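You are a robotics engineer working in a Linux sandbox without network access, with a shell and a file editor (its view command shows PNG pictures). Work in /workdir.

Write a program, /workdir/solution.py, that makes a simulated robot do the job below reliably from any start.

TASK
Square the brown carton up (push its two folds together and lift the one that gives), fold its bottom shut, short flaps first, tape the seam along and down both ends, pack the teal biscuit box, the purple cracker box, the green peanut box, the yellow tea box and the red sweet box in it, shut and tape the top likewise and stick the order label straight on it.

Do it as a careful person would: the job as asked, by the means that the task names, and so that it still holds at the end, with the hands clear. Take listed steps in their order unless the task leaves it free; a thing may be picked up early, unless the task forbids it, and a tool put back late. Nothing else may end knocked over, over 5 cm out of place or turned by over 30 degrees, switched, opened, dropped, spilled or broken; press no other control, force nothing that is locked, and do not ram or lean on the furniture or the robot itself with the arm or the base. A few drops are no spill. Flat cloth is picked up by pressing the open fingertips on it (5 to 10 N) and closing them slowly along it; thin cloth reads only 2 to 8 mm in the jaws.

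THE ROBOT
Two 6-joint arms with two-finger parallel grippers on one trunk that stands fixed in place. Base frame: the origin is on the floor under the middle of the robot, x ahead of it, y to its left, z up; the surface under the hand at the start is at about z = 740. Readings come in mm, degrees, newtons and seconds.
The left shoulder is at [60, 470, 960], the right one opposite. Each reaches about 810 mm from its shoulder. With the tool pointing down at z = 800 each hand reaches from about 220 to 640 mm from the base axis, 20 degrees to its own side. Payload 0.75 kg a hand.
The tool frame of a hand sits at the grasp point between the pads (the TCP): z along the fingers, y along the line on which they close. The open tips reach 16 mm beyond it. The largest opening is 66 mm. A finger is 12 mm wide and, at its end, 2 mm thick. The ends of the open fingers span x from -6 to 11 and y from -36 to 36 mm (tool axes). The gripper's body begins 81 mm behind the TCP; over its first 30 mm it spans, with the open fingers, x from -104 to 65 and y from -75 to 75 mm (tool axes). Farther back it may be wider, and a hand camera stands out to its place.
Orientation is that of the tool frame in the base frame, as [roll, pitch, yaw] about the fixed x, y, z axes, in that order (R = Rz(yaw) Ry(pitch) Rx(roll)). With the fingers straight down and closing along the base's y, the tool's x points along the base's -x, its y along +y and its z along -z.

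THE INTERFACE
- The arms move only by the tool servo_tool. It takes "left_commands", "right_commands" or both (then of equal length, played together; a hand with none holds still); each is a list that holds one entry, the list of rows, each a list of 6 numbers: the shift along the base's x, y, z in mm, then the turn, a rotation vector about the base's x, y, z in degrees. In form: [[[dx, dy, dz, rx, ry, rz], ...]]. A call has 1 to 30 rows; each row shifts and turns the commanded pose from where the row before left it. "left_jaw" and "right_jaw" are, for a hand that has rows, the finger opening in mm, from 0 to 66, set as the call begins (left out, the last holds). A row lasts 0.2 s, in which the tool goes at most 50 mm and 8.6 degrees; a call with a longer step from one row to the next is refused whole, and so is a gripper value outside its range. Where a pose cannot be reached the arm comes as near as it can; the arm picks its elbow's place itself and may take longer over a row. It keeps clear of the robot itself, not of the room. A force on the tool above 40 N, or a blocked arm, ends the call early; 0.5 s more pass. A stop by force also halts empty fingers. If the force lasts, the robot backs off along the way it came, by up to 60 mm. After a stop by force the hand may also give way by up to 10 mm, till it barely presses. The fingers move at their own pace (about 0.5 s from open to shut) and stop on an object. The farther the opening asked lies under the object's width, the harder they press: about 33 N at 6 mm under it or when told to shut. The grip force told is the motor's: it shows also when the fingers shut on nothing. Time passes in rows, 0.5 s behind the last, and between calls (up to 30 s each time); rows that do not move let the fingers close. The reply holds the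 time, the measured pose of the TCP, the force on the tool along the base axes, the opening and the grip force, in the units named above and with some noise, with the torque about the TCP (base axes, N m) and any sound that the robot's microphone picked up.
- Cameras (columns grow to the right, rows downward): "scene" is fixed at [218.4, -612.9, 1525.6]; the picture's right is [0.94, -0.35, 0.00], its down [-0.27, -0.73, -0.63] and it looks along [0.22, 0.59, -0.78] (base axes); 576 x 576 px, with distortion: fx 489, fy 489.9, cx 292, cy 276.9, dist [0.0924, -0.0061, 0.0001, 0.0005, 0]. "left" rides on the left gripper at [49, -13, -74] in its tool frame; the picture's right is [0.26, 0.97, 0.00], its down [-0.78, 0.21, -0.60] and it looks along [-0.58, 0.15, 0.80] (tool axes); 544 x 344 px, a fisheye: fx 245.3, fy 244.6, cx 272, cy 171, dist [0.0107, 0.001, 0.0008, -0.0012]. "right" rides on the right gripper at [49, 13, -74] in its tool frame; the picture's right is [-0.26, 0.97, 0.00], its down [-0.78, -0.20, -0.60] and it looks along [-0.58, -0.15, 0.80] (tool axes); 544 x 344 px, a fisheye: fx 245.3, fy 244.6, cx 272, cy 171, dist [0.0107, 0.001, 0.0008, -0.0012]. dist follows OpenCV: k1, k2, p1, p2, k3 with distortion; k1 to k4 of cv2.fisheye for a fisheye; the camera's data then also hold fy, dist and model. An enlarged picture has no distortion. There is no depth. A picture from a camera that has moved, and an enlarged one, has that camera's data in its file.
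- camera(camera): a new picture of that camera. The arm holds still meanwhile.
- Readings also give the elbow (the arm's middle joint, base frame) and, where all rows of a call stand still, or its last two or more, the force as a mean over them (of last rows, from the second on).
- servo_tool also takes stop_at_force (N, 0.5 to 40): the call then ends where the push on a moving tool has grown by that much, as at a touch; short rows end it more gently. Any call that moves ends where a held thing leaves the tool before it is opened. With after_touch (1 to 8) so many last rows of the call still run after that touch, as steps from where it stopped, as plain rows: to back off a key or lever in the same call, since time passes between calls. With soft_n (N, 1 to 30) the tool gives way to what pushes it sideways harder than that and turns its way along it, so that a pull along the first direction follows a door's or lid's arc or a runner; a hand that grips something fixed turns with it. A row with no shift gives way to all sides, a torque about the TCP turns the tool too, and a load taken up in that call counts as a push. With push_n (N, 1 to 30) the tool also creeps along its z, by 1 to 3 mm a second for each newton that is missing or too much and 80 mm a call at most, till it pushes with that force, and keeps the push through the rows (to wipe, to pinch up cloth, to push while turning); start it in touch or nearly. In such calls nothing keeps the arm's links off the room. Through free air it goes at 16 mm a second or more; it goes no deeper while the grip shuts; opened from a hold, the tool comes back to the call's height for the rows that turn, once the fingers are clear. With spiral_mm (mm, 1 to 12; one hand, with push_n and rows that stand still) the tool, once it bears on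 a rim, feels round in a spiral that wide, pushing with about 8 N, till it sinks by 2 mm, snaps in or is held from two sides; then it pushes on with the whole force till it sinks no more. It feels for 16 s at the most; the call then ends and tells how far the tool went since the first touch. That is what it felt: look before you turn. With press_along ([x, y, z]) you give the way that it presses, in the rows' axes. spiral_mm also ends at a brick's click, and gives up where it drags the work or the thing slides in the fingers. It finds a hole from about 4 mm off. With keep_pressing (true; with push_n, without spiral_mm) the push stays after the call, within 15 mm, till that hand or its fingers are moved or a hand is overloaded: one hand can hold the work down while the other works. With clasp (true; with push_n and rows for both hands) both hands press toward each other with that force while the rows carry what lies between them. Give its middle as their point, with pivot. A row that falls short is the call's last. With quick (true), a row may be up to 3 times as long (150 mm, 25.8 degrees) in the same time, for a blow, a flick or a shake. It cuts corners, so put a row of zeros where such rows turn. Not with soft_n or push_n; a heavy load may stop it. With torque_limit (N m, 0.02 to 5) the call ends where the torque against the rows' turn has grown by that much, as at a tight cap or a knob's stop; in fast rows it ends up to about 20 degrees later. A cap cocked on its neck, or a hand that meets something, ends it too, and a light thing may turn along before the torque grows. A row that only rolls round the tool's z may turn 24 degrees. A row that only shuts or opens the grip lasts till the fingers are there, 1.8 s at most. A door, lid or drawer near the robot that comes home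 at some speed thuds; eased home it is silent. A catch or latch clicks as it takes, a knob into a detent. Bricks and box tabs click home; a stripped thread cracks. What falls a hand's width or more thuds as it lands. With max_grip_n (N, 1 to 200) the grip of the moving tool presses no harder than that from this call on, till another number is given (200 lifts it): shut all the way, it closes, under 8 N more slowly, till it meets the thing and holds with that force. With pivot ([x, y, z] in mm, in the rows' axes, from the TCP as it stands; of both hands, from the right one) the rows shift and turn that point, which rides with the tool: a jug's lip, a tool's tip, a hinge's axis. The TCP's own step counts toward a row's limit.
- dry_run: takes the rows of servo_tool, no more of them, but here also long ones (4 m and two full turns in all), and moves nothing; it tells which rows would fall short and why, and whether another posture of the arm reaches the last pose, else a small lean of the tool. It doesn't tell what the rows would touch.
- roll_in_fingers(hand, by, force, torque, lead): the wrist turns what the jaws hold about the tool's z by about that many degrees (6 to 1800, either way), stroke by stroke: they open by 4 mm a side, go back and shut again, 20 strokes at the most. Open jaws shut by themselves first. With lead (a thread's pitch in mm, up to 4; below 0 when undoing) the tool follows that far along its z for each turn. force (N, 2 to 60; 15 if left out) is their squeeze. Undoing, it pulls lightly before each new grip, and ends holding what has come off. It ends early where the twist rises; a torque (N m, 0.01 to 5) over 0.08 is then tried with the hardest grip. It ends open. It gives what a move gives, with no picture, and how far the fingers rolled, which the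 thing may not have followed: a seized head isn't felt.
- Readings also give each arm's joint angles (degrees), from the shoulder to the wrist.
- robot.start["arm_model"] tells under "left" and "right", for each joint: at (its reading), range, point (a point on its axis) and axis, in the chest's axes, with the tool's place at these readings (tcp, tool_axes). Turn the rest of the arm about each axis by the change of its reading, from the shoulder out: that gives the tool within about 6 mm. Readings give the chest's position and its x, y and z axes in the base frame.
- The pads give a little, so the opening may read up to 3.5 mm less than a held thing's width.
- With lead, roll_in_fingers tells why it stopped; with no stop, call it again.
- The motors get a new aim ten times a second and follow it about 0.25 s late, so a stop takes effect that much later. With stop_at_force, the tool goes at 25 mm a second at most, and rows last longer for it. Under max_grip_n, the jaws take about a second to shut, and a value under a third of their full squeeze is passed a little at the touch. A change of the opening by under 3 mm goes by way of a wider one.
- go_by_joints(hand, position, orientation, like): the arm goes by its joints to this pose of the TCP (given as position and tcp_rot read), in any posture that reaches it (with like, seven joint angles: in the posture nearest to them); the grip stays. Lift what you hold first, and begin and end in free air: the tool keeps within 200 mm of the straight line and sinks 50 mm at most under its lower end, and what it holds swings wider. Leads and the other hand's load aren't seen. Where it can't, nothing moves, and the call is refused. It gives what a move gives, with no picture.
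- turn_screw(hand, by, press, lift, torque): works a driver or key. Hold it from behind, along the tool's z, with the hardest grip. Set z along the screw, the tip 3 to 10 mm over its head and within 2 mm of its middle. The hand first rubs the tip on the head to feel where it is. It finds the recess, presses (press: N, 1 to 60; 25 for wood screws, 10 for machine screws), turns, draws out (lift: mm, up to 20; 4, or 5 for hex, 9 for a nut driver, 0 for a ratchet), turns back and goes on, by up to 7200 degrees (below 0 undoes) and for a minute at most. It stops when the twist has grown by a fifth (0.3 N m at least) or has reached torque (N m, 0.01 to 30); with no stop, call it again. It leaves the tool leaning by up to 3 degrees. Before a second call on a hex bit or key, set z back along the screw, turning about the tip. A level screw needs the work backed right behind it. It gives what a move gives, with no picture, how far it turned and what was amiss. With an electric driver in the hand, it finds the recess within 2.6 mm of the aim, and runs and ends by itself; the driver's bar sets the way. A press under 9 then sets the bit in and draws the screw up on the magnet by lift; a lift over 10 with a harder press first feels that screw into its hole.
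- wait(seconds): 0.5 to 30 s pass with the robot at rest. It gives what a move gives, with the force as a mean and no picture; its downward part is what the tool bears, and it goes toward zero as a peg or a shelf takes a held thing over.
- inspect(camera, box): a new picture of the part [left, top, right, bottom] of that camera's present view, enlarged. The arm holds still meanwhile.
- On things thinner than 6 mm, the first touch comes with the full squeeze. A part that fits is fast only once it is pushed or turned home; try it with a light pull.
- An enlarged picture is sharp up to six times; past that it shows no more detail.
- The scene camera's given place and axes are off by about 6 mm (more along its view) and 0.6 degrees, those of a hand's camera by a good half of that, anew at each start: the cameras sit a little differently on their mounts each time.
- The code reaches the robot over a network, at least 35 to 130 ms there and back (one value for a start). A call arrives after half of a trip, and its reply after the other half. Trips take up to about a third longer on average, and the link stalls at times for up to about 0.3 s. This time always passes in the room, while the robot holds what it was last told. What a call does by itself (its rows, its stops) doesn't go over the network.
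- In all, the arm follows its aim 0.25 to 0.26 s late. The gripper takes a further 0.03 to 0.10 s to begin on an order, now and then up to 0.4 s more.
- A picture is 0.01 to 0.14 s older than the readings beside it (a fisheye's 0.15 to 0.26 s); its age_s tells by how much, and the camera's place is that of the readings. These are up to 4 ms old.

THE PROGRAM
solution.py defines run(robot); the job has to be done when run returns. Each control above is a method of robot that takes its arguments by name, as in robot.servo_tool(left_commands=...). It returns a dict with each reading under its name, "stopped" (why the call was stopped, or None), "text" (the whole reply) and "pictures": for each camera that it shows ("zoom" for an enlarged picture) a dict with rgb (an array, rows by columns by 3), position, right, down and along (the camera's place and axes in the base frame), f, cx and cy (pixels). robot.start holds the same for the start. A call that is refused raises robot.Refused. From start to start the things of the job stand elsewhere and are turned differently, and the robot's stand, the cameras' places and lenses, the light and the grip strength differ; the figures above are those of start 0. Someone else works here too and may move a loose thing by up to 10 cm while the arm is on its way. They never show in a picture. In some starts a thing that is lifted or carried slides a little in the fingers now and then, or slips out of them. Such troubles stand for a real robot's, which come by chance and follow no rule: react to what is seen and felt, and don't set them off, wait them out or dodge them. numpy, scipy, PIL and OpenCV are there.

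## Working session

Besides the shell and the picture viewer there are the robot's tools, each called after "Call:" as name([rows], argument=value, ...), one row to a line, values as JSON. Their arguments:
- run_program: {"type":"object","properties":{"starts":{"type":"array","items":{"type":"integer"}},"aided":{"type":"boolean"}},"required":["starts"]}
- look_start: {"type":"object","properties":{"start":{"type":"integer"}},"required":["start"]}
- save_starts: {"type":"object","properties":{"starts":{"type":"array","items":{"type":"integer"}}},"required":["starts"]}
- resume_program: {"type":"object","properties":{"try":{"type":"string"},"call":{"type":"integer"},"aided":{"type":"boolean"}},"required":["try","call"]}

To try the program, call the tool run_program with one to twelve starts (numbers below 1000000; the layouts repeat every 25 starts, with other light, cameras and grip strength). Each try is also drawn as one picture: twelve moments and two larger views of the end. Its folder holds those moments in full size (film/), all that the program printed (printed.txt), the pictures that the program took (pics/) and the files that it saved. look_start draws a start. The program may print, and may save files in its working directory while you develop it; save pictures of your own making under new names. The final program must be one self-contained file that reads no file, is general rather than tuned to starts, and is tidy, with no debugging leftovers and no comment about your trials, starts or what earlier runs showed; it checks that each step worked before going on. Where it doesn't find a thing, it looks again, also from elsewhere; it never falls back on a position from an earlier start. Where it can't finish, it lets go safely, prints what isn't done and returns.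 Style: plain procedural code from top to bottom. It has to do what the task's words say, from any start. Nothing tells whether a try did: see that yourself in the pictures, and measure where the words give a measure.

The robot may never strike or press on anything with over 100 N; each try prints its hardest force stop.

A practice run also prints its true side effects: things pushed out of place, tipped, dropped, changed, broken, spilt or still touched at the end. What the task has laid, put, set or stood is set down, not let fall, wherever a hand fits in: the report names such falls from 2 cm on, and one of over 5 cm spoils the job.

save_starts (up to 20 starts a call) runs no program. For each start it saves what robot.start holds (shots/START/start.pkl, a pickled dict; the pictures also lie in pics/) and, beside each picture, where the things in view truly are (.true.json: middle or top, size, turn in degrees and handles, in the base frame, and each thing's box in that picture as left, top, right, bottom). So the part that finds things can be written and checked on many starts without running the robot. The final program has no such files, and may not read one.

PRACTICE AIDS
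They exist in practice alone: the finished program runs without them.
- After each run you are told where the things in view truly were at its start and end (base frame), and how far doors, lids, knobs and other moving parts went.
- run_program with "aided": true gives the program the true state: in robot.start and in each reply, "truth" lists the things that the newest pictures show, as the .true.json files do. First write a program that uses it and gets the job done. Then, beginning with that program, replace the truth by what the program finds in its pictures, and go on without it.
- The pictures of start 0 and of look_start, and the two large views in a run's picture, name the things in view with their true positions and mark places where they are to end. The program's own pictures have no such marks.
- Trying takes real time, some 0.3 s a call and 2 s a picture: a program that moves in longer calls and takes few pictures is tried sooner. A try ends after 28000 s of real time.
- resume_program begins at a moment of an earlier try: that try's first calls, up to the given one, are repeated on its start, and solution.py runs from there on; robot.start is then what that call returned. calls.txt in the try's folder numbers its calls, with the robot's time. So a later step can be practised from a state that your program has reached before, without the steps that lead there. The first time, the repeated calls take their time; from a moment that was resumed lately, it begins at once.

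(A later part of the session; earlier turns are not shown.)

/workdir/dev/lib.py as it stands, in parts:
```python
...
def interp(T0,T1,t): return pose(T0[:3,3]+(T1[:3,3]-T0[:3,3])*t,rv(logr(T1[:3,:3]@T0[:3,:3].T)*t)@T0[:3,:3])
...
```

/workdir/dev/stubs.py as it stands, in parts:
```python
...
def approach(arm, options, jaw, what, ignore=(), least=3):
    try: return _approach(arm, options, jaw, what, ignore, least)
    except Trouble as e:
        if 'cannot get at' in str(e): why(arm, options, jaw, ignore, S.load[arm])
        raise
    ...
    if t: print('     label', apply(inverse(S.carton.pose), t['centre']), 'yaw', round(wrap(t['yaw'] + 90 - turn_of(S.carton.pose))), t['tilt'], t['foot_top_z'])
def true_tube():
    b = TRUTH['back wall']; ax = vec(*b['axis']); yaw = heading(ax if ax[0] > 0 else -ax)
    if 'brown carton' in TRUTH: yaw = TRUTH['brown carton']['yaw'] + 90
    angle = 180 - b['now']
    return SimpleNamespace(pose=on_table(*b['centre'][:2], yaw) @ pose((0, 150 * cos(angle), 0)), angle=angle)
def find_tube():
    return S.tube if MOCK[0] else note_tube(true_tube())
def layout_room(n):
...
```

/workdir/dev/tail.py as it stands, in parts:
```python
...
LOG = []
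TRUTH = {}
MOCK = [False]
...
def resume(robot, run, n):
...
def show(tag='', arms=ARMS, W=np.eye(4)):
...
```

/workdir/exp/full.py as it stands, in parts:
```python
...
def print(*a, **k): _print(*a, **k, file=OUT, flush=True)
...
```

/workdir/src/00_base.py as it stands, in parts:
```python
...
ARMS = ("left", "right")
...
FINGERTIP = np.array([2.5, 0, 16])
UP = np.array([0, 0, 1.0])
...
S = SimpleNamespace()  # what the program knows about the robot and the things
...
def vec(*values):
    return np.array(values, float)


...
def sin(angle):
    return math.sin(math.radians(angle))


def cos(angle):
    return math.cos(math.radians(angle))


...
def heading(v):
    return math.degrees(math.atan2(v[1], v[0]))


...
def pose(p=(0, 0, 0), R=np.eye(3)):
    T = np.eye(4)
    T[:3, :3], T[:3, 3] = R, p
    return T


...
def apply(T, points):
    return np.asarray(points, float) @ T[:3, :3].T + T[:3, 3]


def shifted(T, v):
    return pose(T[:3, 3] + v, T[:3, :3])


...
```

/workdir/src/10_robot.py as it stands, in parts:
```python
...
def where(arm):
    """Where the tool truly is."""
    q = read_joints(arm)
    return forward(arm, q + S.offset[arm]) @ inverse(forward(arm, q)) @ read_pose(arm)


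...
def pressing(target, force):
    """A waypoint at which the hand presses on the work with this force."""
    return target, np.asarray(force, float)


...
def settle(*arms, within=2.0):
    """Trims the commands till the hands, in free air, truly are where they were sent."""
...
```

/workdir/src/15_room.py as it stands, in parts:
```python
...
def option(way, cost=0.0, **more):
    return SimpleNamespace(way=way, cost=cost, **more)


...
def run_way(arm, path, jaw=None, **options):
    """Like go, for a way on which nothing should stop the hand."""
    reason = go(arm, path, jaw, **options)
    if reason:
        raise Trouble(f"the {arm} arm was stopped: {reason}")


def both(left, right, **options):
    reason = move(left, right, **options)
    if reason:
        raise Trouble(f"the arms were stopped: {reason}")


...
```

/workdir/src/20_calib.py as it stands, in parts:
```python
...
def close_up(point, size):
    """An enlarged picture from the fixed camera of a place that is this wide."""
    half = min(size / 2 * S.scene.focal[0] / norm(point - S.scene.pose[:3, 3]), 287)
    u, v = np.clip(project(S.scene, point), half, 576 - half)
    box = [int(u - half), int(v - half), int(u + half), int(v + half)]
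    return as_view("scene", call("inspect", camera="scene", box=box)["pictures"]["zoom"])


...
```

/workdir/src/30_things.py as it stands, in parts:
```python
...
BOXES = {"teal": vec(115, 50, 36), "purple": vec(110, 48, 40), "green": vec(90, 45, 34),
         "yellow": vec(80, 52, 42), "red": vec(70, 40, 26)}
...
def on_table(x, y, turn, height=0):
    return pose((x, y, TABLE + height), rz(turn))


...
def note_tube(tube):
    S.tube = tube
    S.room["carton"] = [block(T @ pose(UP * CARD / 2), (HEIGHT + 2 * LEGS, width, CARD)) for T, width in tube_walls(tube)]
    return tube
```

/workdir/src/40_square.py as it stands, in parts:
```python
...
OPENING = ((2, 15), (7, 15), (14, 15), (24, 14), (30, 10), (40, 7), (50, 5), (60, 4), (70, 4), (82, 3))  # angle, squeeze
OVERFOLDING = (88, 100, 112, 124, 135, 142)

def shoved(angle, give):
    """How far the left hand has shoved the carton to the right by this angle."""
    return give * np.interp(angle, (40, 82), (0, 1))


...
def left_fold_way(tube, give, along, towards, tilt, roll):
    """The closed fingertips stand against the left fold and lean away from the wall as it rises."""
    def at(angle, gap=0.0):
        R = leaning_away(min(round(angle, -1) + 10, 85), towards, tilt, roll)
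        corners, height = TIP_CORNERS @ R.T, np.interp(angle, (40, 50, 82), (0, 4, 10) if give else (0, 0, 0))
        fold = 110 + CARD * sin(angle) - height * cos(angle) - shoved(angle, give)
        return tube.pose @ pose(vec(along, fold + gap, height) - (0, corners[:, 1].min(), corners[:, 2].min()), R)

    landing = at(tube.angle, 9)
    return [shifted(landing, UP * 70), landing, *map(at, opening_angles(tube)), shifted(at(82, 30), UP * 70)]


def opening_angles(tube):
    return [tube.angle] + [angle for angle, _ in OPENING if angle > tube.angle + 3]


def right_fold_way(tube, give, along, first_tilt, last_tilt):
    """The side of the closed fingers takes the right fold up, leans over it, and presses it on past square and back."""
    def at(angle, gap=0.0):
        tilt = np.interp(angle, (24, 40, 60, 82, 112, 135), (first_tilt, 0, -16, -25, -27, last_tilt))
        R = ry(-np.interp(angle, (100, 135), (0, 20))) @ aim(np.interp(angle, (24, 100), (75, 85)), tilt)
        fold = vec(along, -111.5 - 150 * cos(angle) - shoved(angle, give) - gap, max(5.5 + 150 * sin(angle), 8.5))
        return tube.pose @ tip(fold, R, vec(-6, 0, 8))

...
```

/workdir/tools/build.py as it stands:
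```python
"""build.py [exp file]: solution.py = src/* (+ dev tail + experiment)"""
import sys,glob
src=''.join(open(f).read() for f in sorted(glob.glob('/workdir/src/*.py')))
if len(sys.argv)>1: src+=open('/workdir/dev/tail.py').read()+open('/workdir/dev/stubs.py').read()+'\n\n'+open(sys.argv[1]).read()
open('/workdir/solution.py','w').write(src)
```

View /workdir/view/m.png

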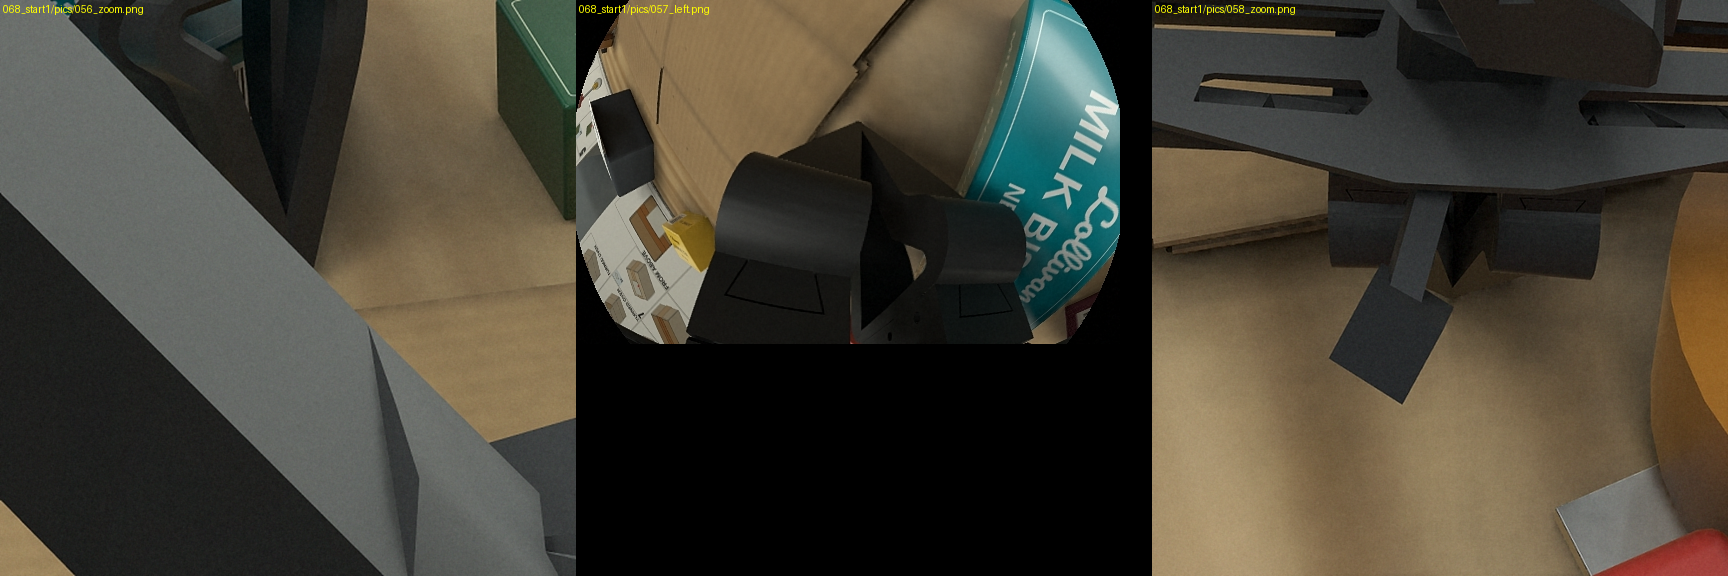

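```bash
cd /workdir && python3 - <<'E'
s=open('src/40_square.py').read()
s=s.replace('''    """How far the left hand has shoved the carton to the right by this angle."""
    return give * np.interp(angle, (40, 82), (0, 1))''','''    """How far the carton has gone to the right by this angle. At first the right hand shoves it up to the left one."""
    return give * np.interp(angle, (40, 82), (0, 1)) - LANDING_GAP''')
s=s.replace("OVERFOLDING = ","LANDING_GAP, OVERFOLDING = 8, ")
s=s.replace('''    landing = at(tube.angle, 9)
    return [shifted(landing, UP * 70), landing, *map(at, opening_angles(tube)), shifted''','''    landing = at(tube.angle)
    return [shifted(landing, UP * 70), landing, *map(at, opening_angles(tube)), shifted''').replace("landing = at(tube.angle, 9)","landing = at(tube.angle, 2 * LANDING_GAP)")
open('src/40_square.py','w').write(s)
s=open('dev/stubs.py').read()
a=s.index('def true_tube'); b=s.index('def find_tube')
s=s[:a]+'''def true_tube():
    walls = {k: v for k, v in TRUTH.items() if k.endswith('wall')}; k, b = next(iter(walls.items())); ax = vec(*b['axis']); yaw = heading(ax if ax[0] > 0 else -ax)
    angle = 180 - b['now'] if k == 'back wall' else b['now']
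    if 'brown carton' in TRUTH: return SimpleNamespace(pose=on_table(*TRUTH['brown carton']['centre'][:2], TRUTH['brown carton']['yaw'] + 90), angle=angle)
    y = {'back wall': -150 * cos(angle), 'left wall': 110 - 75 * cos(angle) + 1.75 * sin(angle), 'right wall': -110 - 75 * cos(angle) - 1.75 * sin(angle)}[k]
    return SimpleNamespace(pose=on_table(*b['centre'][:2], yaw) @ pose((0, -y, 0)), angle=angle)
'''+s[b:]
open('dev/stubs.py','w').write(s)
E
cat > exp/sq2.py <<'E'
def run(robot):
    resume(robot, '067_start2', 41)
    for F, tilt, roll, down, rt in ((15, 12, 0, 5, 10), (9, 12, 0, 5, 10), (15, 30, 90, 5, 10), (22, 30, 90, 5, 10), (15, -5, 0, 5, 10), (15, 12, 0, 5, -5), (15, 12, 0, 5, 24), (15, 21, 90, 5, 10)):
        tube = S.tube if len(LOG) < 45 or MOCK[0] else note_tube(true_tube()); tube.angle = 2; across = tube.pose[:3, 1]
        tube.pose = tube.pose
        right = approach('right', [option(right_fold_way(tube, 0, 0, rt, -27)[:5])], 0, 'r', ['carton', 'table', 'gun'], least=-30).way
        left = approach('left', [option(left_fold_way(tube, 0, 15, -75, tilt, roll)[:5])], 0, 'l', ['carton', 'table', *BOXES], least=-30).way
        both(shifted(left[1], UP * 18), shifted(right[1], UP * 18), speed=20); settle(*ARMS)
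        both(pressing(left[1], -UP * 8), pressing(right[1], -UP * 6), speed=5, hold=1)
        if len(LOG) < 60 and not MOCK[0]: close_up(apply(tube.pose, (0, -60, 0)), 480)
        L = shifted(left[1], UP * (where('left') - left[1])[2, 3]); hold = pressing(L, -across * F - UP * down)
        both([pressing(L, -UP * down)] * 2 + [hold], [pressing(right[1], -UP * 3), pressing(right[2], across * 2 - UP * 2), pressing(right[2], across * F - UP * 2)], speed=5, hold=2)
        show(f'{F} {tilt} {roll} {down} {rt}', W=tube.pose); o = ''
        for T in right[3:5]:
            both(hold, pressing(T, across * F), speed=7, hold=1)
            if not MOCK[0]: o += f" {true_tube().angle} z{apply(where('right'), FINGERTIP)[2] - 740:.0f}"
        print('    ->', o)
        both([hold, pressing(L, -UP * 2), shifted(L, across * 8), shifted(L, UP * 60)], [pressing(right[2], across * F), right[2], right[1], right[0]], speed=10)
        if not MOCK[0] and true_tube().pose[1, 3] > 58:
            run_way('left', [shifted(L, across * 8 + UP * 20), shifted(L, across * 8), pressing(shifted(L, -across * 22), -across * 2), shifted(L, UP * 60)], speed=10)
E
python3 tools/build.py exp/sq2.py; timeout 100 python3 tools/mock2.py 2 | tail -3
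```

```text
   call 105 left: table 0 teal 3
   call 105 right: table 0
mock ok, time 123 calls 105
```

Call:
resume_program(try="067_start2", call=41, aided=true)

```text
start 2: the program crashed; ended at 119 s after 40 calls; force stops 0; side effects: order box is still touched; order box back is still touched; picture: runs/069_start2/film.png
truly, at the start (base frame, mm): brown carton middle [434.0, 50.0, 742.0], turned -90.0 degrees; teal biscuit box middle [359.0, 225.0, 758.0], turned 2.0 degrees; brown carton inside top [384.0, 50.0, 818.0], turned -90.0 degrees; purple cracker box middle [319.0, 326.0, 760.0], turned 175.0 degrees; green peanut box middle [509.0, 253.0, 757.0], turned -135.0 degrees; yellow tea box middle [667.0, 123.0, 761.0], turned 96.0 degrees; red sweet box middle [606.0, 313.0, 753.0], turned -93.0 degrees; order label middle [649.0, -145.0, 815.0], turned -90.0 degrees; brown carton back bottom flap middle [340.0, -100.0, 751.0], turned to 0.0 degrees (shut 90.0, open 0.0); brown carton front bottom flap middle [340.0, 50.0, 742.0], turned to 0.0 degrees (shut 90.0, open 0.0); brown carton back wall middle [434.0, -100.0, 751.0], turned to 178.0 degrees (shut 90.0, open 0.0); brown carton left bottom flap middle [344.0, 85.0, 748.0], turned to 0.0 degrees (shut 90.0, open 0.0); brown carton left wall middle [434.0, 85.0, 748.0], turned to 2.0 degrees (shut 90.0, open 0.0); brown carton back top flap middle [528.0, -100.0, 751.0], turned to 0.0 degrees (shut 90.0, open 0.0); brown carton front top flap middle [528.0, 50.0, 742.0], turned to 0.0 degrees (shut 90.0, open 0.0); brown carton left top flap middle [524.0, 85.0, 748.0], turned to 0.0 degrees (shut 90.0, open 0.0)
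truly, at the end (base frame, mm): brown carton middle [446.0, 48.0, 742.0], turned -96.0 degrees; teal biscuit box middle [359.0, 225.0, 758.0], turned 2.0 degrees; brown carton inside top [397.0, 53.0, 819.0], turned -96.0 degrees; purple cracker box middle [319.0, 326.0, 760.0], turned 175.0 degrees; green peanut box middle [509.0, 253.0, 757.0], turned -135.0 degrees; yellow tea box middle [667.0, 123.0, 761.0], turned 96.0 degrees; red sweet box middle [606.0, 313.0, 753.0], turned -93.0 degrees; order label middle [649.0, -145.0, 815.0], turned -90.0 degrees; brown carton right wall middle [428.0, -136.0, 744.0], turned to 2.0 degrees (shut 90.0, open 0.0); brown carton left wall middle [450.0, 83.0, 749.0], turned to 2.0 degrees (shut 90.0, open 0.0); brown carton back wall middle [431.0, -101.0, 751.0], turned to 178.0 degrees (shut 90.0, open 0.0); brown carton right bottom flap middle [338.0, -127.0, 744.0], turned to -0.0 degrees (shut 90.0, open 0.0); brown carton left top flap middle [539.0, 74.0, 749.0], turned to 0.0 degrees (shut 90.0, open 0.0); red tape gun middle [473.0, -316.0, 769.0], turned 2.0 degrees; brown carton left bottom flap middle [360.0, 92.0, 749.0], turned to 0.0 degrees (shut 90.0, open 0.0); brown carton back bottom flap middle [338.0, -91.0, 751.0], turned to 0.0 degrees (shut 90.0, open 0.0)
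truly, parts that move: brown carton back bottom flap turns from 90 (shut) to 0 (open) degrees: 0 at the start, 0 to 0 on the way, 0 at the end; brown carton front bottom flap turns from 90 (shut) to 0 (open) degrees: 0 at the start, 0 to 0 on the way, 0 at the end; brown carton back wall turns from 90 (shut) to 0 (open) degrees: 178 at the start, 178 to 178 on the way, 178 at the end; brown carton left bottom flap turns from 90 (shut) to 0 (open) degrees: 0 at the start, 0 to 0 on the way, 0 at the end; brown carton left wall turns from 90 (shut) to 0 (open) degrees: 2 at the start, 2 to 2 on the way, 2 at the end; brown carton back top flap turns from 90 (shut) to 0 (open) degrees: 0 at the start, 0 to 0 on the way, 0 at the end; brown carton front top flap turns from 90 (shut) to 0 (open) degrees: 0 at the start, 0 to 0 on the way, 0 at the end; brown carton left top flap turns from 90 (shut) to 0 (open) degrees: 0 at the start, 0 to 0 on the way, 0 at the end
[49] 15 12 0 5 10 |L [ 19 126   0] e[4 2 0] r1 F[-6 24 10] w0 |R [  -4 -255    1] e[-2  5 -1] r1 F[ -8 -21   9] w0
    ->  2.0 z11 2.0 z31
[60] 9 12 0 5 10 |L [ 14 125   0] e[-1  1  0] r0 F[-6 16 14] w0 |R [  -6 -256    1] e[-4  4 -1] r1 F[ -8 -14   6] w0
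    ->  2.0 z14 2.0 z32
[71] 15 30 90 5 10 |L [ 22 124  -1] e[3 3 0] r1 F[-5 20 10] w0 |R [  -5 -254    1] e[-3  6 -1] r1 F[ -8 -21   8] w0
    ->  2.0 z13 2.0 z34
  [81] STOP stopped in row 11 (left hand): the arm was blocked (hand on something outside); the commanded pose is now the measured one
Traceback (most recent call last):
  File "solution.py", line 1933, in run
    both([pressing(L, -UP * down)] * 2 + [hold], [pressing(right[1], -UP * 3), pressing(right[2], across * 2 - UP * 2), pressing(right[2], across * F - UP * 2)], speed=5, hold=2)
    ~~~~^^^^^^^^^^^^^^^^^^^^^^^^^^^^^^^^^^^^^^^^^^^^^^^^^^^^^^^^^^^^^^^^^^^^^^^^^^^^^^^^^^^^^^^^^^^^^^^^^^^^^^^^^^^^^^^^^^^^^^^^^^^^^^^^^^^^^^^^^^^^^^^^^^^^^^^^^^^^^^^^^^^^^^^^^^
  File "solution.py", line 553, in both
    raise Trouble(f"the arms were stopped: {reason}")
<run_path>.Trouble: the arms were stopped: stopped in row 11 (left hand): the arm was blocked (hand on something outside); the commanded pose is now the measured one
```

```bash
cd /workdir; ls; ls src exp dev tools runs | head -150; wc -l src/*
```

```text
cal
dev
exp
log2.pkl
pics
runs
shots
solution.py
src
start0
tools
view
dev:
__pycache__
layout.py
layouts.pkl
lib.py
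sol.py
stubs.py
tail.py

exp:
common.py
flip1.py
full.py
gun1.py
handpic.py
label1.py
label2.py
long1.py
pack1.py
sq1.py
sq2.py
survey.py
tape1.py
tape2.py
tape3.py
tape4.py
tape5.py
tape6.py
tape7.py
top1.py
top2.py
top3.py

runs:
003_start2
004_start2
005_start1
005_start3
006_start2
007_start2
008_start2
009_start2
010_start2
011_start2
012_start2
013_start2
014_start2
015_start2
016_start2
017_start2
018_start2
019_start2
020_start2
021_start2
022_start2
023_start2
024_start2
025_start2
026_start2
027_start2
028_start2
029_start2
030_start2
031_start2
032_start2
033_start2
034_start2
035_start2
036_start2
037_start2
038_start2
039_start2
040_start2
041_start2
042_start2
043_start2
043_start9
044_start11
044_start2
044_start20
044_start3
045_start2
046_start2
047_start2
048_start2
049_start2
050_start2
051_start2
052_start2
053_start2
054_start3
055_start2
056_start2
057_start2
058_start2
059_start2
060_start2
061_start2
062_start2
063_start2
064_start2
065_start2
066_start2
067_start1
067_start2
067_start24
067_start6
068_start1
069_start2

src:
00_base.py
10_robot.py
15_room.py
20_calib.py
30_things.py
40_square.py
60_flaps.py
70_tape.py
75_flip.py
80_pack.py
85_label.py
88_places.py
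90_run.py

tools:
build.py
last.py
layouts.py
mock.py
mock2.py
montage.py
roller.py
trace.py
  197 src/00_base.py
  171 src/10_robot.py
  214 src/15_room.py
  210 src/20_calib.py
   83 src/30_things.py
  168 src/40_square.py
   92 src/60_flaps.py
  116 src/70_tape.py
   76 src/75_flip.py
  185 src/80_pack.py
   79 src/85_label.py
   92 src/88_places.py
   52 src/90_run.py
 1735 total
```

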